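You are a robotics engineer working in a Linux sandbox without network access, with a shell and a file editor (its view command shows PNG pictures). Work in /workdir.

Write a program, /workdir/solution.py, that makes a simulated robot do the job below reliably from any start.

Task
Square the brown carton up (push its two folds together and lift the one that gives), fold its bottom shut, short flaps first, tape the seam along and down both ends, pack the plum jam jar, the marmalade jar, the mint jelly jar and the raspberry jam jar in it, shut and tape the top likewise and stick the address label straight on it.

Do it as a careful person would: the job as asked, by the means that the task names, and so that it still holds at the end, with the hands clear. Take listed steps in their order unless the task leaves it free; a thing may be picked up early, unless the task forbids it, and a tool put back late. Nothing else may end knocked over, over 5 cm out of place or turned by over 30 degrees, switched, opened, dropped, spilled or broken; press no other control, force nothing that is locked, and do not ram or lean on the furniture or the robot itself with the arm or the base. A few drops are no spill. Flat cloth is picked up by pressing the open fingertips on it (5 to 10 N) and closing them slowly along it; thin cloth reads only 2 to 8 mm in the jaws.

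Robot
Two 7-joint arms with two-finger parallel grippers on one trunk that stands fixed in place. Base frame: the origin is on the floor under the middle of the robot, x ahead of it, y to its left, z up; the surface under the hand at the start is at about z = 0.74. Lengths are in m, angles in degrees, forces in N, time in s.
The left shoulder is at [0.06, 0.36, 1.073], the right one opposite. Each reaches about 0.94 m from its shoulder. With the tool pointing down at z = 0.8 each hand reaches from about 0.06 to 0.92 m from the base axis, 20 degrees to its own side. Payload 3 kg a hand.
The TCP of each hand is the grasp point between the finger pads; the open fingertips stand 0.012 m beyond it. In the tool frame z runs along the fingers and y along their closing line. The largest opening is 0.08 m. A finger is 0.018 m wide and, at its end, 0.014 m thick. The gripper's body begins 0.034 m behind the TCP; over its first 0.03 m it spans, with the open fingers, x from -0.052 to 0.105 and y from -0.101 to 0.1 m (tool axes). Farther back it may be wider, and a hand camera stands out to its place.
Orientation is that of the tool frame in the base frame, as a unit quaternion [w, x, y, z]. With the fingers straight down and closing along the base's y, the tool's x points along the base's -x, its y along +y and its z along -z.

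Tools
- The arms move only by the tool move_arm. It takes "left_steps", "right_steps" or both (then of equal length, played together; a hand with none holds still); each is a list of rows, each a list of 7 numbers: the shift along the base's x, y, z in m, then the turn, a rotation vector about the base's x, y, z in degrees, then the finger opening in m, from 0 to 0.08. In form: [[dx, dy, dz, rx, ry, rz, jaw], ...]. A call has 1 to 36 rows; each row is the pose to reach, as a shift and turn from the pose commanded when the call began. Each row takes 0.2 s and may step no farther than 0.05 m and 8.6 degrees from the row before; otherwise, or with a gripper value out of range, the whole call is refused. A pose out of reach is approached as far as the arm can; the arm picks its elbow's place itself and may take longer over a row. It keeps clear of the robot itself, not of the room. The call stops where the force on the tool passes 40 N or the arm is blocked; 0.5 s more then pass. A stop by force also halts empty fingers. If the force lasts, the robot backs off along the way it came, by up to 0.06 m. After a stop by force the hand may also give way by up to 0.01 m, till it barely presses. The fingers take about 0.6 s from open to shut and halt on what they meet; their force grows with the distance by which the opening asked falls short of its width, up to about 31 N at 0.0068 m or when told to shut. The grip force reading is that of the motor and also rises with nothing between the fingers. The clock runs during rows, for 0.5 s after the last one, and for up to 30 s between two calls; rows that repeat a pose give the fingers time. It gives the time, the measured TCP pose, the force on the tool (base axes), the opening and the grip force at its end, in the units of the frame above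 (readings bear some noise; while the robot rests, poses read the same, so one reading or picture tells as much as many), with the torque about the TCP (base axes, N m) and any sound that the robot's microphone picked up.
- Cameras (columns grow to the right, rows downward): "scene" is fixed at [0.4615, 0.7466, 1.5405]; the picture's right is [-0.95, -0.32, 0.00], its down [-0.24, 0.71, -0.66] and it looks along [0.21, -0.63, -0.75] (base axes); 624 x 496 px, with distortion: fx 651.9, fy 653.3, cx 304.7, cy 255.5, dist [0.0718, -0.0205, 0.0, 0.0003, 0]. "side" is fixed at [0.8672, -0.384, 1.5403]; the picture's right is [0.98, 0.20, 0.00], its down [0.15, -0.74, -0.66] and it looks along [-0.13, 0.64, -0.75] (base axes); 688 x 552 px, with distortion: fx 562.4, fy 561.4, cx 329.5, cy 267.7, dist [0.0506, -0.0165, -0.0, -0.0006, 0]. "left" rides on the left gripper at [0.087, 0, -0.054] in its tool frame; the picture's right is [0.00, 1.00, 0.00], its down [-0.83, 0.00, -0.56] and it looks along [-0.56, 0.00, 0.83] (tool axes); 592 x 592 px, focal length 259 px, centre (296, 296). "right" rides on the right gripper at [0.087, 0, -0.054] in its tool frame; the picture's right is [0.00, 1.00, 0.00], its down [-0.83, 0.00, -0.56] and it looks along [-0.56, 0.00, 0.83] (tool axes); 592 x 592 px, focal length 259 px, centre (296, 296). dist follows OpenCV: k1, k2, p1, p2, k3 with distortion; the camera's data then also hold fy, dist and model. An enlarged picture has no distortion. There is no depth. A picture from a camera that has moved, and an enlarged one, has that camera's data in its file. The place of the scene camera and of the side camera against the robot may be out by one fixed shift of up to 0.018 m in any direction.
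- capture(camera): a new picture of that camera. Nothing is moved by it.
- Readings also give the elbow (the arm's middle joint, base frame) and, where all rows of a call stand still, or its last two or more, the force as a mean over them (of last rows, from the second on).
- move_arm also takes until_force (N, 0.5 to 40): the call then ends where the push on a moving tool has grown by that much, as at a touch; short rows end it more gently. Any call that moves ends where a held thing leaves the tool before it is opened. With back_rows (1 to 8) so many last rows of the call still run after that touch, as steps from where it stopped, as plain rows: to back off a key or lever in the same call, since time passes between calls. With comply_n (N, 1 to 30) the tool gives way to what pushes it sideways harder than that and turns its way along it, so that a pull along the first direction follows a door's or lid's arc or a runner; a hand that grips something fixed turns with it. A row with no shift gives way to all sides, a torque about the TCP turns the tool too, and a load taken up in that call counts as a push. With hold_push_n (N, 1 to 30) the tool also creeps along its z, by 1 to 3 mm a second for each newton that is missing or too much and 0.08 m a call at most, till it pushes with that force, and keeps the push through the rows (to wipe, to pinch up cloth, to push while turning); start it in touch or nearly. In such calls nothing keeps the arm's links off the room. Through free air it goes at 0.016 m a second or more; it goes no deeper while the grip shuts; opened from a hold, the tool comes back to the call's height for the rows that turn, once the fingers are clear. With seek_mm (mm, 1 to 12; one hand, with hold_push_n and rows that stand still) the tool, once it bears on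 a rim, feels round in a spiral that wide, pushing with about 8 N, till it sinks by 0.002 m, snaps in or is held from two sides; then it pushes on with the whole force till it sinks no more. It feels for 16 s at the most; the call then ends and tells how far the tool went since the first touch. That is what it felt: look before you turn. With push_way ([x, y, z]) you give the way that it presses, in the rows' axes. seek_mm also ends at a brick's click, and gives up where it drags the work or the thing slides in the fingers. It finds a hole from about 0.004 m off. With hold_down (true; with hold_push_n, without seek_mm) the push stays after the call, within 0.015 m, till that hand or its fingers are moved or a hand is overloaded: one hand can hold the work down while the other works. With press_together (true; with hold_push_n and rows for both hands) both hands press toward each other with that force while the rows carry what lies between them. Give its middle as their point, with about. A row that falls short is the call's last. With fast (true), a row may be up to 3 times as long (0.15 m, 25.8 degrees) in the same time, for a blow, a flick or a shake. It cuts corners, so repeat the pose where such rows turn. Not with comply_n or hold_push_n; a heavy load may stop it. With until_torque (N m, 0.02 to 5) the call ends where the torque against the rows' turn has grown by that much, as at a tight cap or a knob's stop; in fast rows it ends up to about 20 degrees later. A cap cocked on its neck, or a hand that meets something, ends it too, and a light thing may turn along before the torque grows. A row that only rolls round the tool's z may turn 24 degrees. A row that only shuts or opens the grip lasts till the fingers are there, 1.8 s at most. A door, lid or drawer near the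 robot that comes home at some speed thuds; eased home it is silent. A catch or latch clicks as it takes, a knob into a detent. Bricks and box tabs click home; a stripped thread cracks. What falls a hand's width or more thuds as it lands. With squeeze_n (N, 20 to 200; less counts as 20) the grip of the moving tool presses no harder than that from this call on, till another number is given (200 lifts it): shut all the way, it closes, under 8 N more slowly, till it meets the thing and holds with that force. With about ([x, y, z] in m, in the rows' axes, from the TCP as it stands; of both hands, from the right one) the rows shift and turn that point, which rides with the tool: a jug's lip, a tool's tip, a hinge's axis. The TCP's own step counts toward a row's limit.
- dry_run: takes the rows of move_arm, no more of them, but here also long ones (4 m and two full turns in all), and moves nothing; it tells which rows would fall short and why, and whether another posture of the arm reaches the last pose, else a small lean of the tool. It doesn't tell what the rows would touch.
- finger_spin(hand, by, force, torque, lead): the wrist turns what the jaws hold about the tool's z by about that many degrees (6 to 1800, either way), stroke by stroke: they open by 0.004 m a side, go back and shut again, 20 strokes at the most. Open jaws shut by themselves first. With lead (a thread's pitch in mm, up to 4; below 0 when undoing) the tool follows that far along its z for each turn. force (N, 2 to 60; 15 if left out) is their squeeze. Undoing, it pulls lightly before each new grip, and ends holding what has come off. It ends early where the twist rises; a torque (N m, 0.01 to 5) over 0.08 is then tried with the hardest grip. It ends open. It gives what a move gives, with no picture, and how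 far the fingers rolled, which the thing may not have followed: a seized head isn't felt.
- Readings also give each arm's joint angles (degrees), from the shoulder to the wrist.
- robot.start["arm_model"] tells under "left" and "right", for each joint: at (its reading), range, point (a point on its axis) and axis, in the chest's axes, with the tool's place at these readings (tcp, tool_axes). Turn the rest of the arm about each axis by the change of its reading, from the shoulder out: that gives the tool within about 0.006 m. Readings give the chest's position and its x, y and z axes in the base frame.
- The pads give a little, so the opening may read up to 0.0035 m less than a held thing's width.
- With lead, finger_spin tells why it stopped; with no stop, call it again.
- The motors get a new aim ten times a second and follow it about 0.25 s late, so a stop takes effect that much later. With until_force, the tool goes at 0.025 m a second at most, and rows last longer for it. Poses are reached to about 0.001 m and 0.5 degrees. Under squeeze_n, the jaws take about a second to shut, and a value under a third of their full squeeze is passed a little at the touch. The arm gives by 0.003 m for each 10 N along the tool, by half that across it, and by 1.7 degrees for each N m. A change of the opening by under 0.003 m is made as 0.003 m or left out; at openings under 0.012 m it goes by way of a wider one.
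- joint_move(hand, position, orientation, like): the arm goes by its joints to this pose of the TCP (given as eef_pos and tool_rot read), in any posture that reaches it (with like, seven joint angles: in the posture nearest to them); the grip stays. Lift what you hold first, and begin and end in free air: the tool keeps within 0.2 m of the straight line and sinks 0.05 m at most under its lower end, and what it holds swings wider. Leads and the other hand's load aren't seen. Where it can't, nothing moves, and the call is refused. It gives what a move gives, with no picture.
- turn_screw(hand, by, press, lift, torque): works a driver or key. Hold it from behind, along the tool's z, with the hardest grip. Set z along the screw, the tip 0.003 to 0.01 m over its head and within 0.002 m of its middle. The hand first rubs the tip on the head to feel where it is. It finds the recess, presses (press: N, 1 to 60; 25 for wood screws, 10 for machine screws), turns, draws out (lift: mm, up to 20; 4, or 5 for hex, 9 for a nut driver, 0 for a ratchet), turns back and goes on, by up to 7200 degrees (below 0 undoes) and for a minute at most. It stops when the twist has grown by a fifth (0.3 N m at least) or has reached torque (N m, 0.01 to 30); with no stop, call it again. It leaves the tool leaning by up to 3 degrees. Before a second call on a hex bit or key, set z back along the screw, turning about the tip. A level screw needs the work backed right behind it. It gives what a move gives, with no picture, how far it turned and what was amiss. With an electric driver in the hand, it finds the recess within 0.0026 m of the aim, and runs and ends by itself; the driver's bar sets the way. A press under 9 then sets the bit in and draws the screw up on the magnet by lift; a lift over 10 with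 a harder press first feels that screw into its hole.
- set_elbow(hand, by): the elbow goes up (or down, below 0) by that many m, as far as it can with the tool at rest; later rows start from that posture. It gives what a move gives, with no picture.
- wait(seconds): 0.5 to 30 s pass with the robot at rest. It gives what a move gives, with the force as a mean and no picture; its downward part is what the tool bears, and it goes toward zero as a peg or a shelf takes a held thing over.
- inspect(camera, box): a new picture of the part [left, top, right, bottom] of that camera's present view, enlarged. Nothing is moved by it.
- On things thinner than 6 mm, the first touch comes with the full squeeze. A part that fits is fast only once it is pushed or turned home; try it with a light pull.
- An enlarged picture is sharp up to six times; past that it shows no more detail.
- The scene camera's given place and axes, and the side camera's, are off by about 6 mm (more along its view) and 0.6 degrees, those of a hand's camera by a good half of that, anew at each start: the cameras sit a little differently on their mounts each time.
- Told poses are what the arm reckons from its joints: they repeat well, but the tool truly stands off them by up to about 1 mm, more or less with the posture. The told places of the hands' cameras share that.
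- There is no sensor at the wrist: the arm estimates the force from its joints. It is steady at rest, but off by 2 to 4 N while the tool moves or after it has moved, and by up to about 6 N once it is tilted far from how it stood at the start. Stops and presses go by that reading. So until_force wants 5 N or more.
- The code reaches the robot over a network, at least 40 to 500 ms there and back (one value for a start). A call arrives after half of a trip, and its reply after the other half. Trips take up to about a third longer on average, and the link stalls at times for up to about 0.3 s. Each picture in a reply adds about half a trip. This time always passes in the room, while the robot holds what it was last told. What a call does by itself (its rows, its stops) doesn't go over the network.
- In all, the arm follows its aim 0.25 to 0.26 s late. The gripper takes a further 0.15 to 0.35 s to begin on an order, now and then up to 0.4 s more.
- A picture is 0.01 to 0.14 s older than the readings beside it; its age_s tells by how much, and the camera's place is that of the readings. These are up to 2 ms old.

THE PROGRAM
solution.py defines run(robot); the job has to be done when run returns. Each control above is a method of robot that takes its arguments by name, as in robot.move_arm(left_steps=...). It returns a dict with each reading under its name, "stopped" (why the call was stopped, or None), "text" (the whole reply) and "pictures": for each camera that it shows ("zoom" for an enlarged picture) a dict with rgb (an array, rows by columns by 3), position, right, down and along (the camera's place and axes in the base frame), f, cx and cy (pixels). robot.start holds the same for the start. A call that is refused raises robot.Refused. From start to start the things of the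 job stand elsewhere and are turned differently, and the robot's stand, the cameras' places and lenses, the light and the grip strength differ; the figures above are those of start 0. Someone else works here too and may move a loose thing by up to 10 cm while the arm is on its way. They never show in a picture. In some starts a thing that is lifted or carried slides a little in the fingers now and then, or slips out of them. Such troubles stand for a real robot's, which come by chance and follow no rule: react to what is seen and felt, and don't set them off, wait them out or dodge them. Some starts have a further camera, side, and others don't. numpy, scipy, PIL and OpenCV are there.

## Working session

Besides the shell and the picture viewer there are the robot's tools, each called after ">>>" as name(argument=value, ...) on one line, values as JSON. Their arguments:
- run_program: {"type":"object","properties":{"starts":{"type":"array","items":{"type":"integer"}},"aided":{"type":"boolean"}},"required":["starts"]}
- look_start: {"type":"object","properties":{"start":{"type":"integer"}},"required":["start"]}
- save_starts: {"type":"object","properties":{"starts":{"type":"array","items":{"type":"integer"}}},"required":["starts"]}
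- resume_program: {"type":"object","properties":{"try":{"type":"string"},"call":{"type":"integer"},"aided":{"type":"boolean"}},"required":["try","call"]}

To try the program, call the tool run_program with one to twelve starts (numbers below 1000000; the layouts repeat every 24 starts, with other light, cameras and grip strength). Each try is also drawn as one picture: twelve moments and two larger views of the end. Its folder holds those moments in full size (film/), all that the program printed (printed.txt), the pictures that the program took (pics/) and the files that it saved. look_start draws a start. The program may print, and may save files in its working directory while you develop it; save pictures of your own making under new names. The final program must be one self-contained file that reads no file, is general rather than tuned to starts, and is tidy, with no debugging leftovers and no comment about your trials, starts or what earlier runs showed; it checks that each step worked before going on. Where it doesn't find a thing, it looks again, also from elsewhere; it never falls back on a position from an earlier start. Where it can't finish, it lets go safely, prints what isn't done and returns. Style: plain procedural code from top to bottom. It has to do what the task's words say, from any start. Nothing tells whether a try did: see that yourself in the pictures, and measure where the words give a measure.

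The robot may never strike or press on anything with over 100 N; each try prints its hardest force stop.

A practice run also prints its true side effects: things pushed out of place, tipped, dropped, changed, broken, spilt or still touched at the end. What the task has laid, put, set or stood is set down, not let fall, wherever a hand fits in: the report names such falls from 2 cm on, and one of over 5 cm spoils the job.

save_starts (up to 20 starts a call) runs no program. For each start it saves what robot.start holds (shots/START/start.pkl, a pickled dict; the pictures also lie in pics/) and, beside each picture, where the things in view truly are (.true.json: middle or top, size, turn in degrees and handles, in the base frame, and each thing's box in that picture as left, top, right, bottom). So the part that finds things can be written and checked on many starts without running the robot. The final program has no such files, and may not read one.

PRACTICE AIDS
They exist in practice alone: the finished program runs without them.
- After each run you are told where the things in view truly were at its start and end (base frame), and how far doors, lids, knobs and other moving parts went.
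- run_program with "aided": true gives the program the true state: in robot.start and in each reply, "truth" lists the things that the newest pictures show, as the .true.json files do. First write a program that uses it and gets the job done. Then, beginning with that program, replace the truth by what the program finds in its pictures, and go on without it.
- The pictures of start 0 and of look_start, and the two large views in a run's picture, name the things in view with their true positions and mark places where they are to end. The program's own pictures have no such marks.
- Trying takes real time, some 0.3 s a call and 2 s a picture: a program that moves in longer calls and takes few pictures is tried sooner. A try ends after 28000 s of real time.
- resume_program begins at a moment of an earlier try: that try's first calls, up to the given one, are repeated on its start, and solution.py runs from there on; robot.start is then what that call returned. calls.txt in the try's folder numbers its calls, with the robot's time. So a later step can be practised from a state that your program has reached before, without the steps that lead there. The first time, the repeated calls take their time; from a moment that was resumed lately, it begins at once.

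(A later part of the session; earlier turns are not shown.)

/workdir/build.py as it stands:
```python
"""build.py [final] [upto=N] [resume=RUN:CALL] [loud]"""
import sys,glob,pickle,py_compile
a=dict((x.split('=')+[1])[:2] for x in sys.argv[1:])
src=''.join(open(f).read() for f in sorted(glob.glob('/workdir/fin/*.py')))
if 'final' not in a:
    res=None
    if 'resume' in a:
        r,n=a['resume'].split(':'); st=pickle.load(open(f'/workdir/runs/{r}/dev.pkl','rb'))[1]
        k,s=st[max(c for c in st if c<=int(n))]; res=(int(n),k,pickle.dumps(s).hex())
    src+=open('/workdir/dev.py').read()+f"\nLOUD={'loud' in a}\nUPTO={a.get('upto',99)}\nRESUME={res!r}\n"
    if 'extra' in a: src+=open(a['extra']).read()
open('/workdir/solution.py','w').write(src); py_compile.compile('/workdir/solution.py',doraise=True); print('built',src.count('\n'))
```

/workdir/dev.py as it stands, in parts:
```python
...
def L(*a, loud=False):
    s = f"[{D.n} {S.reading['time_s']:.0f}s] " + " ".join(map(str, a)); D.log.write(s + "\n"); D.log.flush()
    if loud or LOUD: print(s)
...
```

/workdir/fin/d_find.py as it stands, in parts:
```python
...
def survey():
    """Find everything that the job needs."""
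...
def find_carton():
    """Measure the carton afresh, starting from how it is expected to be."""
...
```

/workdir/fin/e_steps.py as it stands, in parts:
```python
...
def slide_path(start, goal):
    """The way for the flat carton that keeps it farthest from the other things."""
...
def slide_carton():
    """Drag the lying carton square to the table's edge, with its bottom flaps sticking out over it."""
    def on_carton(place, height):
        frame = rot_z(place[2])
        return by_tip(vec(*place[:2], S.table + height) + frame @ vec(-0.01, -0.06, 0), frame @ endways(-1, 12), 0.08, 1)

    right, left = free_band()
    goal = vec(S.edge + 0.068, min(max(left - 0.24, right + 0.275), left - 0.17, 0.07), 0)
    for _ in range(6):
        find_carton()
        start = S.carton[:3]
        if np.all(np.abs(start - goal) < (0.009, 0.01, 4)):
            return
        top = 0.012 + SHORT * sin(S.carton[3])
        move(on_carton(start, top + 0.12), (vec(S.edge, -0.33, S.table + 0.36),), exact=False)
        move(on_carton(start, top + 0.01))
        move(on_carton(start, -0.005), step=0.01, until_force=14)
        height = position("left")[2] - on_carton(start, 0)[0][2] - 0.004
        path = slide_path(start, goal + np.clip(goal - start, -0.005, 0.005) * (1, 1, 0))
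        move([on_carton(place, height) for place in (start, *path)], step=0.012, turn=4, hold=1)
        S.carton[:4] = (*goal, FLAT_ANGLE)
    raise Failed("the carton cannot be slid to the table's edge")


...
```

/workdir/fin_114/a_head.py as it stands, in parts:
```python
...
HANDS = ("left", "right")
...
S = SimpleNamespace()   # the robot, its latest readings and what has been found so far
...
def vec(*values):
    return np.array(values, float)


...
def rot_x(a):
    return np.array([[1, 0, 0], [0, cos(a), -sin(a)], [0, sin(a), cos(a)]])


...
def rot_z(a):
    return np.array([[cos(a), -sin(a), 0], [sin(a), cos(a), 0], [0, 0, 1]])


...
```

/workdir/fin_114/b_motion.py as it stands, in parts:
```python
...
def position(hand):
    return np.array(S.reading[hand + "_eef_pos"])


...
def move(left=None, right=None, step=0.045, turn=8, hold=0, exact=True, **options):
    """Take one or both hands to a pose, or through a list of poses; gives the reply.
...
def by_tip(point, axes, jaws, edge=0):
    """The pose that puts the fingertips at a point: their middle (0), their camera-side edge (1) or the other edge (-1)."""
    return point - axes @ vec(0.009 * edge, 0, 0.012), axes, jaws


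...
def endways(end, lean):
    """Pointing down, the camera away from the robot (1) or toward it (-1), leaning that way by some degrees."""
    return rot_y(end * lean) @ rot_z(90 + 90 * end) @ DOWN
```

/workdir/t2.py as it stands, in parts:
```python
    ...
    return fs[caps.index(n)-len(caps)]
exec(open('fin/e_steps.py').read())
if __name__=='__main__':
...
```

View /workdir/v/ver121.png

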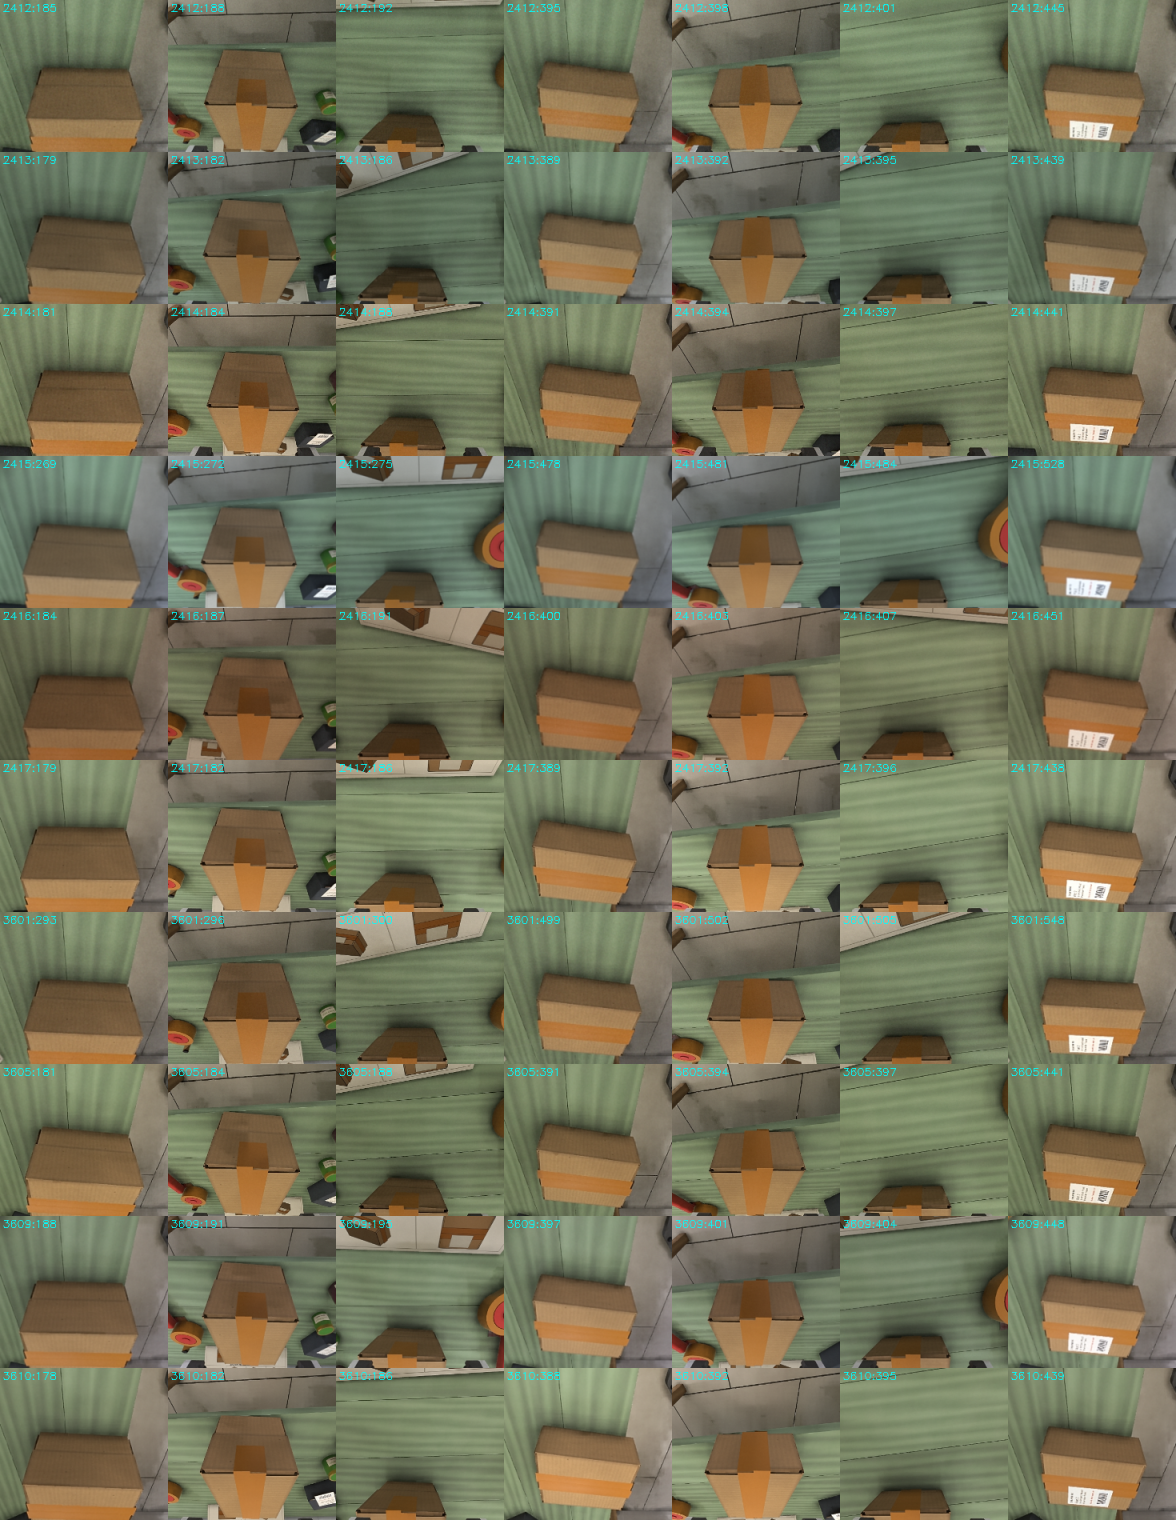

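```bash
cd /workdir && python3 - <<'E'
import glob,cv2,numpy as np,os
rows=[]
def tile(p,t):
    im=cv2.resize(cv2.imread(p)[60:460,96:496],(200,200)); cv2.putText(im,t,(3,14),0,0.45,(255,255,0),1); return im
for s in (2415,3601):
    f=[p for p in sorted(glob.glob(f'runs/121_start{s}/pics/*_right.png')) if '000_' not in p][1:9]
    rows.append(np.hstack([tile(p,f"{s}:{os.path.basename(p)[:3]}") for p in f]))
a=[tile(f'runs/121_start2413/pics/{n}.png',f'2413:{n[:3]}') for n in ('316_left','317_right','328_left','329_right')]
rows.append(np.hstack(a+[np.zeros((200,800,3),np.uint8)]))
cv2.imwrite('v/a.png',np.vstack(rows))
E
for r in runs/120_start*; do echo -n "$r slides: "; grep -c "slide_carton.*as was asked" $r/log.txt; done; grep -n "FIT lying\|slide_carton" runs/120_start2402/log.txt | cut -c1-150 | head -32
```

```text
runs/120_start2400 slides: 1
runs/120_start2401 slides: 1
runs/120_start2402 slides: 1
runs/120_start2403 slides: 1
runs/120_start2404 slides: 1
runs/120_start2405 slides: 1
runs/120_start2406 slides: 3
runs/120_start2407 slides: 2
runs/120_start2408 slides: 2
runs/120_start2409 slides: 1
runs/120_start2410 slides: 2
runs/120_start2411 slides: 1
12:[8 12s] FIT lying [0.704 0.109] [14.  1.  4.  3.  3. -5.] 0.85 
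13:[9 12s] slide_carton:788 l[0.716 0.051 0.889] F[-1  0 -1] w0.0800 r[ 0.541 -0.329  1.101] F[-1 -2 -1] w0.0800
14:[10 17s] slide_carton:789 l[0.716 0.051 0.779] F[0 0 0] w0.0800
15:[11 18s] slide_carton:790 l[0.717 0.05  0.766] F[2 0 1] w0.0798 stopped in row 4 (left hand): the force on the tool changed by as much as was asked
16:[12 20s] slide_carton:793 l[ 0.601 -0.053  0.766] F[3 1 9] w0.0798
20:[17 34s] FIT lying [0.606 0.01 ] [ 1.  1.  7.  5.  4. -8.] 0.79 
26:[24 47s] FIT lying [0.607 0.01 ] [ 0.  1.  8.  5.  4. -7.] 0.82 
35:[38 65s] FIT lying [0.606 0.009] [ 1.  3.  3. -2.  3.  0.] 0.9 
48:[53 108s] FIT lying [0.606 0.007] [ 1. 36. -0.  2.  3.  2.] 0.91 
```

View /workdir/v/a.png

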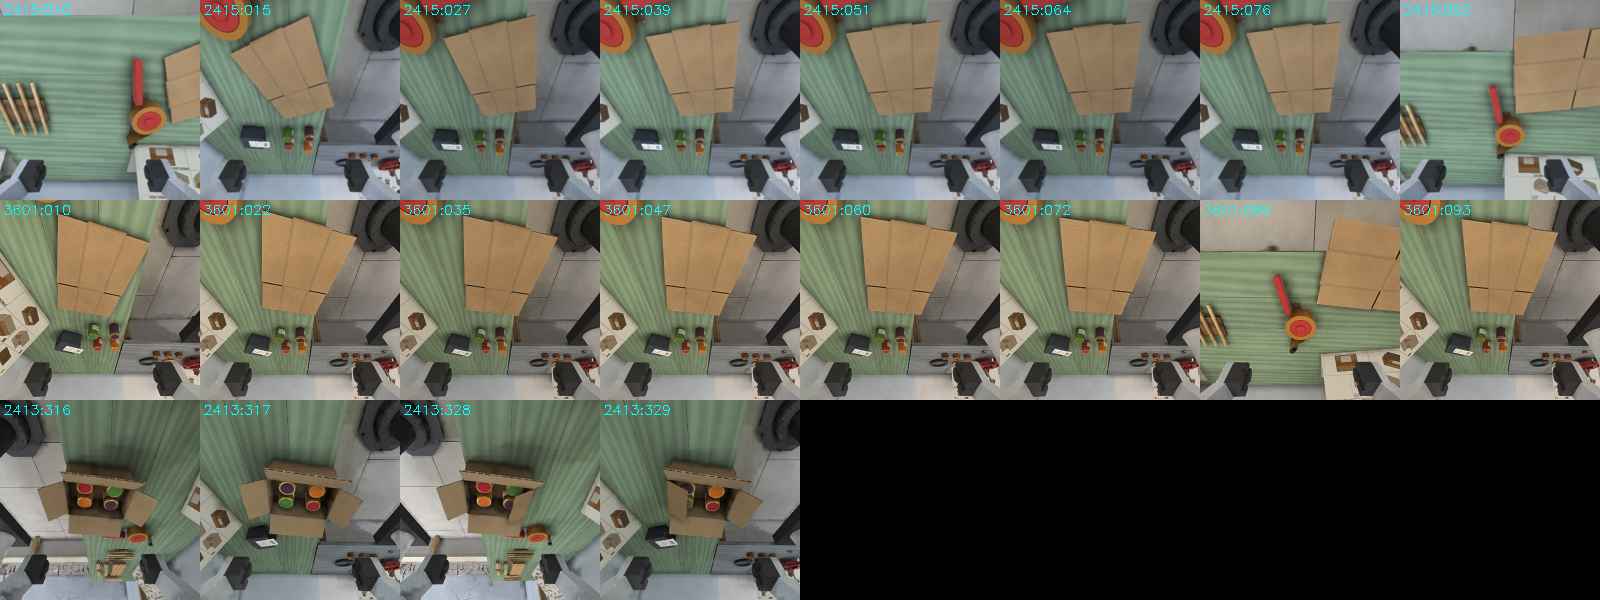

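```bash
cd /workdir && cp -r fin fin_121 && python3 build.py upto=1
```

```text
built 1934
```

>>> resume_program(try="121_start3601", call=0)

```text
refused: call: 1 to 497 in that try
```

```bash
cd /workdir && cp v/final_121.py solution.py && r=$(ls -d runs/* | tail -1) && echo $r && grep "FIT lying\|slide_carton:79" $r/log.txt | cut -c1-84 | head -40
```

```text
runs/121_start3610grep: runs/121_start3610/log.txt: No such file or directory
```

```bash
cd /workdir && cat > x4.py <<'E'
_begin = begin
def begin(spy):
    spy.start = dict(spy.start, pictures={h: spy.r.capture(camera=h)["pictures"][h] for h in HANDS})
    _begin(spy)
E
python3 build.py upto=1 extra=x4.py
```

```text
built 1938
```

>>> resume_program(try="121_start3601", call=1)

```text
start 3601: the program ran to its end; ended at 123 s after 63 calls; force stops 0; side effects: none; picture: runs/122_start3601/film.png
truly, at the start (base frame, m): brown carton middle [0.721, 0.101, 0.742], turned -106.0 degrees; plum jam jar middle [0.608, 0.306, 0.773], turned -110.0 degrees; brown carton inside top [0.68, 0.113, 0.813], turned -106.0 degrees; marmalade jar middle [0.595, 0.445, 0.773], turned -72.0 degrees; mint jelly jar middle [0.713, 0.305, 0.773], turned -44.0 degrees; raspberry jam jar middle [0.694, 0.443, 0.773], turned -74.0 degrees; address label middle [0.828, 0.434, 0.815], turned -122.0 degrees; brown carton back bottom flap middle [0.603, -0.011, 0.751], turned to 0.0 degrees (shut 90.0, open 0.0); brown carton right bottom flap middle [0.598, -0.041, 0.744], turned to -0.0 degrees (shut 90.0, open 0.0); brown carton left bottom flap middle [0.652, 0.152, 0.748], turned to 0.0 degrees (shut 90.0, open 0.0); pressing block middle [0.28, 0.64, 0.758], turned 0.0 degrees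; brown carton front bottom flap middle [0.64, 0.124, 0.742], turned to 0.0 degrees (shut 90.0, open 0.0); brown carton back wall middle [0.683, -0.033, 0.751], turned to 178.0 degrees (shut 90.0, open 0.0); brown carton right wall middle [0.675, -0.063, 0.744], turned to 2.0 degrees (shut 90.0, open 0.0)
truly, at the end (base frame, m): brown carton middle [0.602, 0.063, 0.742], turned -92.0 degrees; plum jam jar middle [0.608, 0.306, 0.773], turned -110.0 degrees; brown carton inside top [0.56, 0.064, 0.813], turned -92.0 degrees; marmalade jar middle [0.595, 0.445, 0.773], turned -72.0 degrees; mint jelly jar middle [0.713, 0.305, 0.773], turned -44.0 degrees; raspberry jam jar middle [0.694, 0.443, 0.773], turned -74.0 degrees; address label middle [0.828, 0.434, 0.815], turned -122.0 degrees; pressing block middle [0.28, 0.64, 0.758], turned 0.0 degrees
truly, parts that move: brown carton back bottom flap turns from 90 (shut) to 0 (open) degrees: 0 at the start, 0 to 0 on the way, 0 at the end; brown carton right bottom flap turns from 90 (shut) to 0 (open) degrees: -0 at the start, -0 to -0 on the way, -0 at the end; brown carton left bottom flap turns from 90 (shut) to 0 (open) degrees: 0 at the start, 0 to 0 on the way, 0 at the end; brown carton front bottom flap turns from 90 (shut) to 0 (open) degrees: 0 at the start, 0 to 0 on the way, 0 at the end; brown carton back wall turns from 90 (shut) to 0 (open) degrees: 178 at the start, 178 to 178 on the way, 178 at the end; brown carton right wall turns from 90 (shut) to 0 (open) degrees: 2 at the start, 2 to 2 on the way, 2 at the end; brown carton left wall turns from 90 (shut) to 0 (open) degrees: 2 at the start, 2 to 2 on the way, 2 at the end; brown carton right top flap turns from 90 (shut) to 0 (open) degrees: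 -0 at the start, -0 to -0 on the way, -0 at the end
[61 123s] END
```

```bash
cd /workdir && cp v/final_121.py solution.py && r=$(ls -d runs/* | tail -1) && echo $r && grep "FIT lying\|slide_carton:79[03]" $r/log.txt | cut -c1-72 | head -36
```

```text
runs/122_start3601
[7 13s] FIT lying [0.723 0.105] [-16.   1.  -2.  -1. -10.   9.] 0.81 
[10 20s] slide_carton:790 l[0.703 0.048 0.766] F[-1  2  1] w0.0800 stopp
[11 22s] slide_carton:793 l[0.597 0.006 0.766] F[4 2 7] w0.0798
[16 34s] FIT lying [0.62  0.067] [ -8.   1.  -1.  -1. -16.  10.] 0.76 
[19 40s] slide_carton:790 l[0.607 0.007 0.766] F[-1  2  1] w0.0800 stopp
[20 42s] slide_carton:793 l[0.597 0.015 0.765] F[ 1 -2  6] w0.0800
[26 57s] FIT lying [0.611 0.074] [ -6.   1.  -1.  -1. -18.   5.] 0.74 
[29 63s] slide_carton:790 l[0.602 0.014 0.766] F[0 1 3] w0.0800 stopped 
[30 65s] slide_carton:793 l[0.596 0.007 0.765] F[1 4 9] w0.0796
[36 78s] FIT lying [0.602 0.067] [ -2.   1.  -2.  -1. -17.  -3.] 0.75 
[43 92s] FIT lying [0.603 0.067] [ -2.   1.  -3.  -1. -16.  -2.] 0.76 
```

```bash
cd /workdir && python3 - <<'E'
p='fin/e_steps.py'; s=open(p).read()
s=s.replace('''    for _ in range(6):
        find_carton()
        start = S.carton[:3]''','''    for drag in range(6):   # a carton that lags behind the fingers is pressed harder and led farther each time
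        find_carton()
        start = S.carton[:3]''')
s=s.replace('''on_carton(start, 0)[0][2] - 0.004
        path = slide_path(start, goal + np.clip(goal - start, -0.005, 0.005) * (1, 1, 0))''','''on_carton(start, 0)[0][2] - min(0.004 + 0.001 * drag, 0.007)
        lead = vec(0.005, 0.005, drag)
        path = slide_path(start, goal + np.clip(goal - start, -lead, lead))''')
open(p,'w').write(s)
E
diff fin_121/e_steps.py fin/e_steps.py | grep -c '^>' ; python3 build.py upto=1 extra=x4.py
```

```text
4
built 1939
```

>>> resume_program(try="121_start3601", call=25)

```text
start 3601: the program ran to its end; ended at 272 s after 106 calls; force stops 0; side effects: none; picture: runs/123_start3601/film.png
truly, at the start (base frame, m): brown carton middle [0.721, 0.101, 0.742], turned -106.0 degrees; plum jam jar middle [0.608, 0.306, 0.773], turned -110.0 degrees; brown carton inside top [0.68, 0.113, 0.813], turned -106.0 degrees; marmalade jar middle [0.595, 0.445, 0.773], turned -72.0 degrees; mint jelly jar middle [0.713, 0.305, 0.773], turned -44.0 degrees; raspberry jam jar middle [0.694, 0.443, 0.773], turned -74.0 degrees; address label middle [0.828, 0.434, 0.815], turned -122.0 degrees; brown carton back bottom flap middle [0.603, -0.011, 0.751], turned to 0.0 degrees (shut 90.0, open 0.0); brown carton right bottom flap middle [0.598, -0.041, 0.744], turned to -0.0 degrees (shut 90.0, open 0.0); brown carton left bottom flap middle [0.652, 0.152, 0.748], turned to 0.0 degrees (shut 90.0, open 0.0); pressing block middle [0.28, 0.64, 0.758], turned 0.0 degrees; brown carton front bottom flap middle [0.64, 0.124, 0.742], turned to 0.0 degrees (shut 90.0, open 0.0); brown carton back wall middle [0.683, -0.033, 0.751], turned to 178.0 degrees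 (shut 90.0, open 0.0); brown carton right wall middle [0.675, -0.063, 0.744], turned to 2.0 degrees (shut 90.0, open 0.0)
truly, at the end (base frame, m): brown carton middle [0.61, 0.065, 0.742], turned -94.0 degrees; plum jam jar middle [0.608, 0.306, 0.773], turned -110.0 degrees; brown carton inside top [0.568, 0.068, 0.813], turned -94.0 degrees; marmalade jar middle [0.595, 0.445, 0.773], turned -72.0 degrees; mint jelly jar middle [0.713, 0.305, 0.773], turned -44.0 degrees; raspberry jam jar middle [0.694, 0.443, 0.773], turned -74.0 degrees; address label middle [0.828, 0.434, 0.815], turned -122.0 degrees; pressing block middle [0.28, 0.64, 0.758], turned 0.0 degrees
truly, parts that move: brown carton back bottom flap turns from 90 (shut) to 0 (open) degrees: 0 at the start, 0 to 0 on the way, 0 at the end; brown carton right bottom flap turns from 90 (shut) to 0 (open) degrees: -0 at the start, -0 to -0 on the way, -0 at the end; brown carton left bottom flap turns from 90 (shut) to 0 (open) degrees: 0 at the start, 0 to 0 on the way, 0 at the end; brown carton front bottom flap turns from 90 (shut) to 0 (open) degrees: 0 at the start, 0 to 0 on the way, 0 at the end; brown carton back wall turns from 90 (shut) to 0 (open) degrees: 178 at the start, 178 to 178 on the way, 178 at the end; brown carton right wall turns from 90 (shut) to 0 (open) degrees: 2 at the start, 2 to 2 on the way, 2 at the end; brown carton left wall turns from 90 (shut) to 0 (open) degrees: 2 at the start, 2 to 2 on the way, 2 at the end; brown carton right top flap turns from 90 (shut) to 0 (open) degrees: -0 at the start, -0 to -0 on the way, -0 at the end
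Trouble while finding the things: the carton cannot be slid to the table's edge.
[104 271s] END
```

>>> resume_program(try="121_start2415", call=19)

```text
start 2415: the program ran to its end; ended at 166 s after 65 calls; force stops 0; side effects: none; picture: runs/124_start2415/film.png
truly, at the start (base frame, m): brown carton middle [0.655, 0.083, 0.742], turned -68.0 degrees; plum jam jar middle [0.609, 0.301, 0.773], turned -117.0 degrees; brown carton inside top [0.616, 0.068, 0.813], turned -68.0 degrees; marmalade jar middle [0.609, 0.454, 0.773], turned -72.0 degrees; mint jelly jar middle [0.719, 0.313, 0.773], turned -111.0 degrees; raspberry jam jar middle [0.718, 0.403, 0.773], turned -80.0 degrees; address label middle [0.865, 0.344, 0.815], turned -98.0 degrees; brown carton back bottom flap middle [0.629, -0.078, 0.751], turned to 0.0 degrees (shut 90.0, open 0.0); brown carton front bottom flap middle [0.577, 0.052, 0.742], turned to 0.0 degrees (shut 90.0, open 0.0); brown carton back wall middle [0.707, -0.047, 0.751], turned to 178.0 degrees (shut 90.0, open 0.0); brown carton right bottom flap middle [0.644, -0.104, 0.744], turned to -0.0 degrees (shut 90.0, open 0.0); brown carton left bottom flap middle [0.569, 0.082, 0.748], turned to 0.0 degrees (shut 90.0, open 0.0); brown carton right wall middle [0.718, -0.075, 0.744], turned to 2.0 degrees (shut 90.0, open 0.0); brown carton left wall middle [0.644, 0.111, 0.748], turned to 2.0 degrees (shut 90.0, open 0.0); brown carton back top flap middle [0.785, -0.015, 0.751], turned to 0.0 degrees (shut 90.0, open 0.0); brown carton right top flap middle [0.792, -0.045, 0.744], turned to -0.0 degrees (shut 90.0, open 0.0)
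truly, at the end (base frame, m): plum jam jar middle [0.609, 0.301, 0.773], turned -117.0 degrees; brown carton inside top [0.564, 0.048, 0.813], turned -88.0 degrees; marmalade jar middle [0.609, 0.454, 0.773], turned -72.0 degrees; mint jelly jar middle [0.719, 0.313, 0.773], turned -111.0 degrees; raspberry jam jar middle [0.718, 0.403, 0.773], turned -80.0 degrees; address label middle [0.865, 0.344, 0.815], turned -98.0 degrees; pressing block middle [0.28, 0.64, 0.758], turned 0.0 degrees
truly, parts that move: brown carton back bottom flap turns from 90 (shut) to 0 (open) degrees: 0 at the start, 0 to 0 on the way, 0 at the end; brown carton front bottom flap turns from 90 (shut) to 0 (open) degrees: 0 at the start, 0 to 0 on the way, 0 at the end; brown carton back wall turns from 90 (shut) to 0 (open) degrees: 178 at the start, 178 to 178 on the way, 178 at the end; brown carton right bottom flap turns from 90 (shut) to 0 (open) degrees: -0 at the start, -0 to -0 on the way, -0 at the end; brown carton left bottom flap turns from 90 (shut) to 0 (open) degrees: 0 at the start, 0 to 0 on the way, 0 at the end; brown carton right wall turns from 90 (shut) to 0 (open) degrees: 2 at the start, 2 to 2 on the way, 2 at the end; brown carton left wall turns from 90 (shut) to 0 (open) degrees: 2 at the start, 2 to 2 on the way, 2 at the end; brown carton back top flap turns from 90 (shut) to 0 (open) degrees: 0 at the start, 0 to 0 on the way, 0 at the end
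[63 165s] END
```

```bash
cd /workdir && cp v/final_121.py solution.py && for r in $(ls -d runs/* | tail -2); do echo $r; grep "FIT lying\|slide_carton:79[04]" $r/log.txt | cut -c1-66 | head -24; done
```

```text
runs/123_start3601
[6 66s] FIT lying [0.62  0.069] [-12.   1.  -1.  -2.  -8.   4.] 0.
[9 72s] slide_carton:790 l[0.604 0.011 0.766] F[0 1 0] w0.0800 sto
[10 74s] slide_carton:794 l[0.599 0.011 0.766] F[-3  3  7] w0.0798
[15 86s] FIT lying [0.621 0.068] [-10.   1.  -1.  -3. -12.   6.] 0
[18 92s] slide_carton:790 l[0.607 0.01  0.766] F[1 1 2] w0.0800 st
[19 94s] slide_carton:794 l[0.601 0.011 0.765] F[-1  2  8] w0.0800
[25 107s] FIT lying [0.621 0.068] [ -9.   1.  -1.  -3. -16.   6.] 
[28 113s] slide_carton:790 l[0.607 0.009 0.766] F[-1  1  1] w0.080
[29 115s] slide_carton:794 l[0.603 0.011 0.765] F[-2  1 10] w0.080
[35 129s] FIT lying [0.621 0.07 ] [ -8.   1.  -1.  -3. -19.   6.] 
[38 135s] slide_carton:790 l[0.609 0.01  0.766] F[0 2 1] w0.0800 s
[39 137s] slide_carton:794 l[0.603 0.011 0.765] F[-1  3 13] w0.079
[45 151s] FIT lying [0.62  0.069] [ -7.   1.  -1.  -3. -23.   5.] 
[48 157s] slide_carton:790 l[0.609 0.01  0.766] F[-1  2  2] w0.080
[49 159s] slide_carton:794 l[0.604 0.009 0.765] F[-1  4 14] w0.079
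[55 172s] FIT lying [0.62  0.069] [ -6.   1.  -1.  -3. -27.   5.] 
[58 179s] slide_carton:790 l[0.61  0.01  0.766] F[0 1 2] w0.0800 s
[59 181s] slide_carton:794 l[0.606 0.011 0.765] F[-1  0 13] w0.079
[72 209s] FIT lying [0.62  0.069] [-5.  1. -2. -2. -8.  2.] 0.72 
[75 217s] slide_carton:790 l[0.611 0.01  0.766] F[0 2 1] w0.0798 s
[76 219s] slide_carton:794 l[0.601 0.011 0.765] F[3 2 8] w0.0800
[81 231s] FIT lying [0.611 0.069] [ -4.   1.  -2.  -2. -12.   2.] 
[88 245s] FIT lying [0.611 0.069] [ -4.   1.  -2.  -2. -14.  -3.] 
runs/124_start2415
[11 56s] FIT lying [0.588 0.044] [12.  5.  6. -7. -3.  9.] 0.56 
[14 64s] slide_carton:790 l[ 0.598 -0.015  0.766] F[0 0 1] w0.0800
[15 66s] slide_carton:794 l[ 0.611 -0.007  0.766] F[-1 -2  7] w0.0
[20 79s] FIT lying [0.598 0.052] [ 10.   5.   7. -10.  -3.  12.] 0
[23 86s] slide_carton:790 l[ 0.606 -0.008  0.766] F[2 1 2] w0.0800
[24 88s] slide_carton:794 l[ 0.608 -0.015  0.765] F[-3  2 11] w0.0
[29 100s] FIT lying [0.602 0.046] [  5.   5.   9. -11.   2.  14.] 
[32 106s] slide_carton:790 l[ 0.603 -0.014  0.766] F[2 1 2] w0.080
[33 108s] slide_carton:794 l[ 0.608 -0.011  0.765] F[ 0 -4 11] w0.
[39 122s] FIT lying [0.606 0.05 ] [  3.   5.  11. -11.   6.  14.] 
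[46 136s] FIT lying [0.605 0.05 ] [  3.   5.  12. -10.   7.  13.] 
```

```bash
cd /workdir && cat x4.py > x5.py && cat >> x5.py <<'E'
def experiment():
    survey(); find_carton()
    def on_carton(place, height, roll):
        frame = rot_z(place[2])
        return by_tip(vec(*place[:2], S.table + height) + frame @ vec(-0.01, -0.06, 0), frame @ rot_x(roll) @ endways(-1, 12), 0.08, 1)
    for roll, spin in ((0, 8), (-1.5, 8), (1.5, -8), (-1.5, -8), (-0.8, 8), (0, -8)):
        start = S.carton[:3].copy()
        move(on_carton(start, 0.14, roll), (vec(S.edge, -0.33, S.table + 0.36),), exact=False)
        move(on_carton(start, 0.025, roll), hold=2); t0 = np.array(S.reading["left_torque"])
        move(on_carton(start, -0.005, roll), step=0.01, until_force=14)
        height = position("left")[2] - on_carton(start, 0, roll)[0][2] - 0.004
        move(on_carton(start, height, roll), hold=3); f, t = S.reading["left_force"], np.array(S.reading["left_torque"]) - t0
        move(on_carton(start + (0, 0, spin), height, roll), step=0.012, turn=4, hold=1)
        find_carton()
        L("roll", roll, "F", f[2], "Tx %.2f" % t[0], "asked", spin, "got %.1f" % (S.carton[2] - start[2]), (1000 * (S.carton[:2] - start[:2])).round(), loud=True)
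E
cp fin_121/e_steps.py fin/e_steps.py && python3 build.py extra=x5.py
```

```text
built 1953
```

>>> resume_program(try="121_start3601", call=25)

```text
start 3601: the program ran to its end; ended at 191 s after 70 calls; force stops 0; side effects: none; picture: runs/125_start3601/film.png
truly, at the start (base frame, m): brown carton middle [0.721, 0.101, 0.742], turned -106.0 degrees; plum jam jar middle [0.608, 0.306, 0.773], turned -110.0 degrees; brown carton inside top [0.68, 0.113, 0.813], turned -106.0 degrees; marmalade jar middle [0.595, 0.445, 0.773], turned -72.0 degrees; mint jelly jar middle [0.713, 0.305, 0.773], turned -44.0 degrees; raspberry jam jar middle [0.694, 0.443, 0.773], turned -74.0 degrees; address label middle [0.828, 0.434, 0.815], turned -122.0 degrees; brown carton back bottom flap middle [0.603, -0.011, 0.751], turned to 0.0 degrees (shut 90.0, open 0.0); brown carton right bottom flap middle [0.598, -0.041, 0.744], turned to -0.0 degrees (shut 90.0, open 0.0); brown carton left bottom flap middle [0.652, 0.152, 0.748], turned to 0.0 degrees (shut 90.0, open 0.0); pressing block middle [0.28, 0.64, 0.758], turned 0.0 degrees; brown carton front bottom flap middle [0.64, 0.124, 0.742], turned to 0.0 degrees (shut 90.0, open 0.0); brown carton back wall middle [0.683, -0.033, 0.751], turned to 178.0 degrees (shut 90.0, open 0.0); brown carton right wall middle [0.675, -0.063, 0.744], turned to 2.0 degrees (shut 90.0, open 0.0)
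truly, at the end (base frame, m): brown carton middle [0.619, 0.065, 0.742], turned -106.0 degrees; plum jam jar middle [0.608, 0.306, 0.773], turned -110.0 degrees; brown carton inside top [0.578, 0.076, 0.813], turned -106.0 degrees; marmalade jar middle [0.595, 0.445, 0.773], turned -72.0 degrees; mint jelly jar middle [0.713, 0.305, 0.773], turned -44.0 degrees; raspberry jam jar middle [0.694, 0.443, 0.773], turned -74.0 degrees; address label middle [0.828, 0.434, 0.815], turned -122.0 degrees; brown carton right top flap middle [0.649, -0.121, 0.744], turned to -0.0 degrees (shut 90.0, open 0.0); brown carton back top flap middle [0.661, -0.093, 0.751], turned to 0.0 degrees (shut 90.0, open 0.0); brown carton left wall middle [0.627, 0.094, 0.748], turned to 2.0 degrees (shut 90.0, open 0.0); red tape gun middle [0.743, -0.257, 0.769], turned 14.0 degrees; brown carton left bottom flap middle [0.55, 0.116, 0.748], turned to 0.0 degrees (shut 90.0, open 0.0); brown carton right wall middle [0.572, -0.099, 0.744], turned to 2.0 degrees (shut 90.0, open 0.0); brown carton back wall middle [0.58, -0.07, 0.751], turned to 178.0 degrees (shut 90.0, open 0.0); brown carton left top flap middle [0.704, 0.072, 0.748], turned to 0.0 degrees (shut 90.0, open 0.0); brown carton front bottom flap middle [0.538, 0.088, 0.742], turned to 0.0 degrees (shut 90.0, open 0.0)
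truly, parts that move: brown carton back bottom flap turns from 90 (shut) to 0 (open) degrees: 0 at the start, 0 to 0 on the way, 0 at the end; brown carton right bottom flap turns from 90 (shut) to 0 (open) degrees: -0 at the start, -0 to -0 on the way, -0 at the end; brown carton left bottom flap turns from 90 (shut) to 0 (open) degrees: 0 at the start, 0 to 0 on the way, 0 at the end; brown carton front bottom flap turns from 90 (shut) to 0 (open) degrees: 0 at the start, 0 to 0 on the way, 0 at the end; brown carton back wall turns from 90 (shut) to 0 (open) degrees: 178 at the start, 178 to 178 on the way, 178 at the end; brown carton right wall turns from 90 (shut) to 0 (open) degrees: 2 at the start, 2 to 2 on the way, 2 at the end; brown carton right top flap turns from 90 (shut) to 0 (open) degrees: -0 at the start, -0 to -0 on the way, -0 at the end; brown carton left wall turns from 90 (shut) to 0 (open) degrees: 2 at the start, 2 to 2 on the way, 2 at the end
[16 85s] roll 0 F 5.7 Tx -0.22 asked 8 got 6.3 [ 4. -1.]
[27 107s] roll -1.5 F 8.6 Tx 0.27 asked 8 got 0.1 [ 2. -3.]
[37 127s] roll 1.5 F 7.8 Tx -0.52 asked -8 got -7.0 [-2.  3.]
[47 148s] roll -1.5 F 6.8 Tx 0.27 asked -8 got 0.1 [-1.  0.]
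[58 169s] roll -0.8 F 7.4 Tx -0.10 asked 8 got 1.9 [ 2. -2.]
[68 189s] roll 0 F 7.5 Tx -0.17 asked -8 got -6.0 [-4.  1.]
[68 189s] END
```

```bash
cd /workdir && cp v/final_121.py solution.py
```

```text
(no output)
```

```bash
cd /workdir && sed -i 's/for roll, spin in .*/for roll, spin in ((0, -8), (0.7, 8), (1.4, -8), (2.1, 8), (2.8, -8), (3.5, 8), (1.4, -8), (0, 8)):/' x5.py && python3 build.py extra=x5.py
```

```text
built 1953
```

>>> resume_program(try="121_start2415", call=19)

```text
start 2415: the program ran to its end; ended at 235 s after 97 calls; force stops 0; side effects: none; picture: runs/126_start2415/film.png
truly, at the start (base frame, m): brown carton middle [0.655, 0.083, 0.742], turned -68.0 degrees; plum jam jar middle [0.609, 0.301, 0.773], turned -117.0 degrees; brown carton inside top [0.616, 0.068, 0.813], turned -68.0 degrees; marmalade jar middle [0.609, 0.454, 0.773], turned -72.0 degrees; mint jelly jar middle [0.719, 0.313, 0.773], turned -111.0 degrees; raspberry jam jar middle [0.718, 0.403, 0.773], turned -80.0 degrees; address label middle [0.865, 0.344, 0.815], turned -98.0 degrees; brown carton back bottom flap middle [0.629, -0.078, 0.751], turned to 0.0 degrees (shut 90.0, open 0.0); brown carton front bottom flap middle [0.577, 0.052, 0.742], turned to 0.0 degrees (shut 90.0, open 0.0); brown carton back wall middle [0.707, -0.047, 0.751], turned to 178.0 degrees (shut 90.0, open 0.0); brown carton right bottom flap middle [0.644, -0.104, 0.744], turned to -0.0 degrees (shut 90.0, open 0.0); brown carton left bottom flap middle [0.569, 0.082, 0.748], turned to 0.0 degrees (shut 90.0, open 0.0); brown carton right wall middle [0.718, -0.075, 0.744], turned to 2.0 degrees (shut 90.0, open 0.0); brown carton left wall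 middle [0.644, 0.111, 0.748], turned to 2.0 degrees (shut 90.0, open 0.0); brown carton back top flap middle [0.785, -0.015, 0.751], turned to 0.0 degrees (shut 90.0, open 0.0); brown carton right top flap middle [0.792, -0.045, 0.744], turned to -0.0 degrees (shut 90.0, open 0.0)
truly, at the end (base frame, m): brown carton middle [0.586, 0.045, 0.742], turned -79.0 degrees; plum jam jar middle [0.609, 0.301, 0.773], turned -117.0 degrees; brown carton inside top [0.545, 0.037, 0.813], turned -79.0 degrees; marmalade jar middle [0.609, 0.454, 0.773], turned -72.0 degrees; mint jelly jar middle [0.719, 0.313, 0.773], turned -111.0 degrees; raspberry jam jar middle [0.718, 0.403, 0.773], turned -80.0 degrees; address label middle [0.865, 0.344, 0.815], turned -98.0 degrees; brown carton right bottom flap middle [0.539, -0.137, 0.744], turned to 0.0 degrees (shut 90.0, open 0.0); brown carton right wall middle [0.618, -0.122, 0.744], turned to 2.0 degrees (shut 90.0, open 0.0); brown carton back bottom flap middle [0.53, -0.108, 0.751], turned to 0.0 degrees (shut 90.0, open 0.0); brown carton left wall middle [0.581, 0.075, 0.748], turned to 2.0 degrees (shut 90.0, open 0.0); brown carton back wall middle [0.612, -0.092, 0.751], turned to 178.0 degrees (shut 90.0, open 0.0); brown carton left top flap middle [0.659, 0.09, 0.748], turned to 0.0 degrees (shut 90.0, open 0.0); brown carton left bottom flap middle [0.502, 0.06, 0.748], turned to 0.0 degrees (shut 90.0, open 0.0); brown carton right top flap middle [0.696, -0.107, 0.744], turned to 0.0 degrees (shut 90.0, open 0.0); brown carton front top flap middle [0.669, 0.061, 0.742], turned to 0.0 degrees (shut 90.0, open 0.0)
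truly, parts that move: brown carton back bottom flap turns from 90 (shut) to 0 (open) degrees: 0 at the start, 0 to 0 on the way, 0 at the end; brown carton front bottom flap turns from 90 (shut) to 0 (open) degrees: 0 at the start, 0 to 0 on the way, 0 at the end; brown carton back wall turns from 90 (shut) to 0 (open) degrees: 178 at the start, 178 to 178 on the way, 178 at the end; brown carton right bottom flap turns from 90 (shut) to 0 (open) degrees: -0 at the start, -0 to -0 on the way, 0 at the end; brown carton left bottom flap turns from 90 (shut) to 0 (open) degrees: 0 at the start, 0 to 0 on the way, 0 at the end; brown carton right wall turns from 90 (shut) to 0 (open) degrees: 2 at the start, 2 to 2 on the way, 2 at the end; brown carton left wall turns from 90 (shut) to 0 (open) degrees: 2 at the start, 2 to 2 on the way, 2 at the end; brown carton back top flap turns from 90 (shut) to 0 (open) degrees: 0 at the start, 0 to 0 on the way, 0 at the end
[21 78s] roll 0 F 6.9 Tx -0.32 asked -8 got -5.2 [-5.  0.]
[32 101s] roll 0.7 F 8.6 Tx -0.17 asked 8 got 5.4 [ 4. -1.]
[42 122s] roll 1.4 F 7.7 Tx -0.48 asked -8 got -6.7 [-3.  1.]
[53 145s] roll 2.1 F 6.8 Tx -0.18 asked 8 got 5.1 [6. 0.]
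[63 167s] roll 2.8 F 9.4 Tx -0.45 asked -8 got -4.2 [-7.  1.]
[74 190s] roll 3.5 F 8.6 Tx -0.63 asked 8 got 4.3 [ 5. -0.]
[84 211s] roll 1.4 F 10.1 Tx -0.52 asked -8 got -6.6 [-3.  1.]
[95 234s] roll 0 F 8.7 Tx -0.23 asked 8 got 6.8 [ 2. -1.]
[95 234s] END
```

```bash
cd /workdir && cp v/final_121.py solution.py
```

```text
(no output)
```

```bash
cd /workdir && python3 - <<'E'
p='fin/e_steps.py'; s=open(p).read()
old='''        frame = rot_z(place[2])
        return by_tip(vec(*place[:2], S.table + height) + frame @ vec(-0.01, -0.06, 0), frame @ endways(-1, 12), 0.08, 1)
'''
new='''        frame = rot_z(place[2])
        axes = frame @ rot_x(1.5) @ endways(-1, 12)     # the right fingertip a little lower, so that the carton turns along
        return by_tip(vec(*place[:2], S.table + height) + frame @ vec(-0.01, -0.06, 0), axes, 0.08, 1)
'''
assert old in s; open(p,'w').write(s.replace(old,new))
E
python3 build.py final && cp solution.py v/final_127.py && diff v/final_121.py solution.py
```

```text
built 1840
778c778,779
<         return by_tip(vec(*place[:2], S.table + height) + frame @ vec(-0.01, -0.06, 0), frame @ endways(-1, 12), 0.08, 1)
---
>         axes = frame @ rot_x(1.5) @ endways(-1, 12)     # the right fingertip a little lower, so that the carton turns along
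>         return by_tip(vec(*place[:2], S.table + height) + frame @ vec(-0.01, -0.06, 0), axes, 0.08, 1)
```

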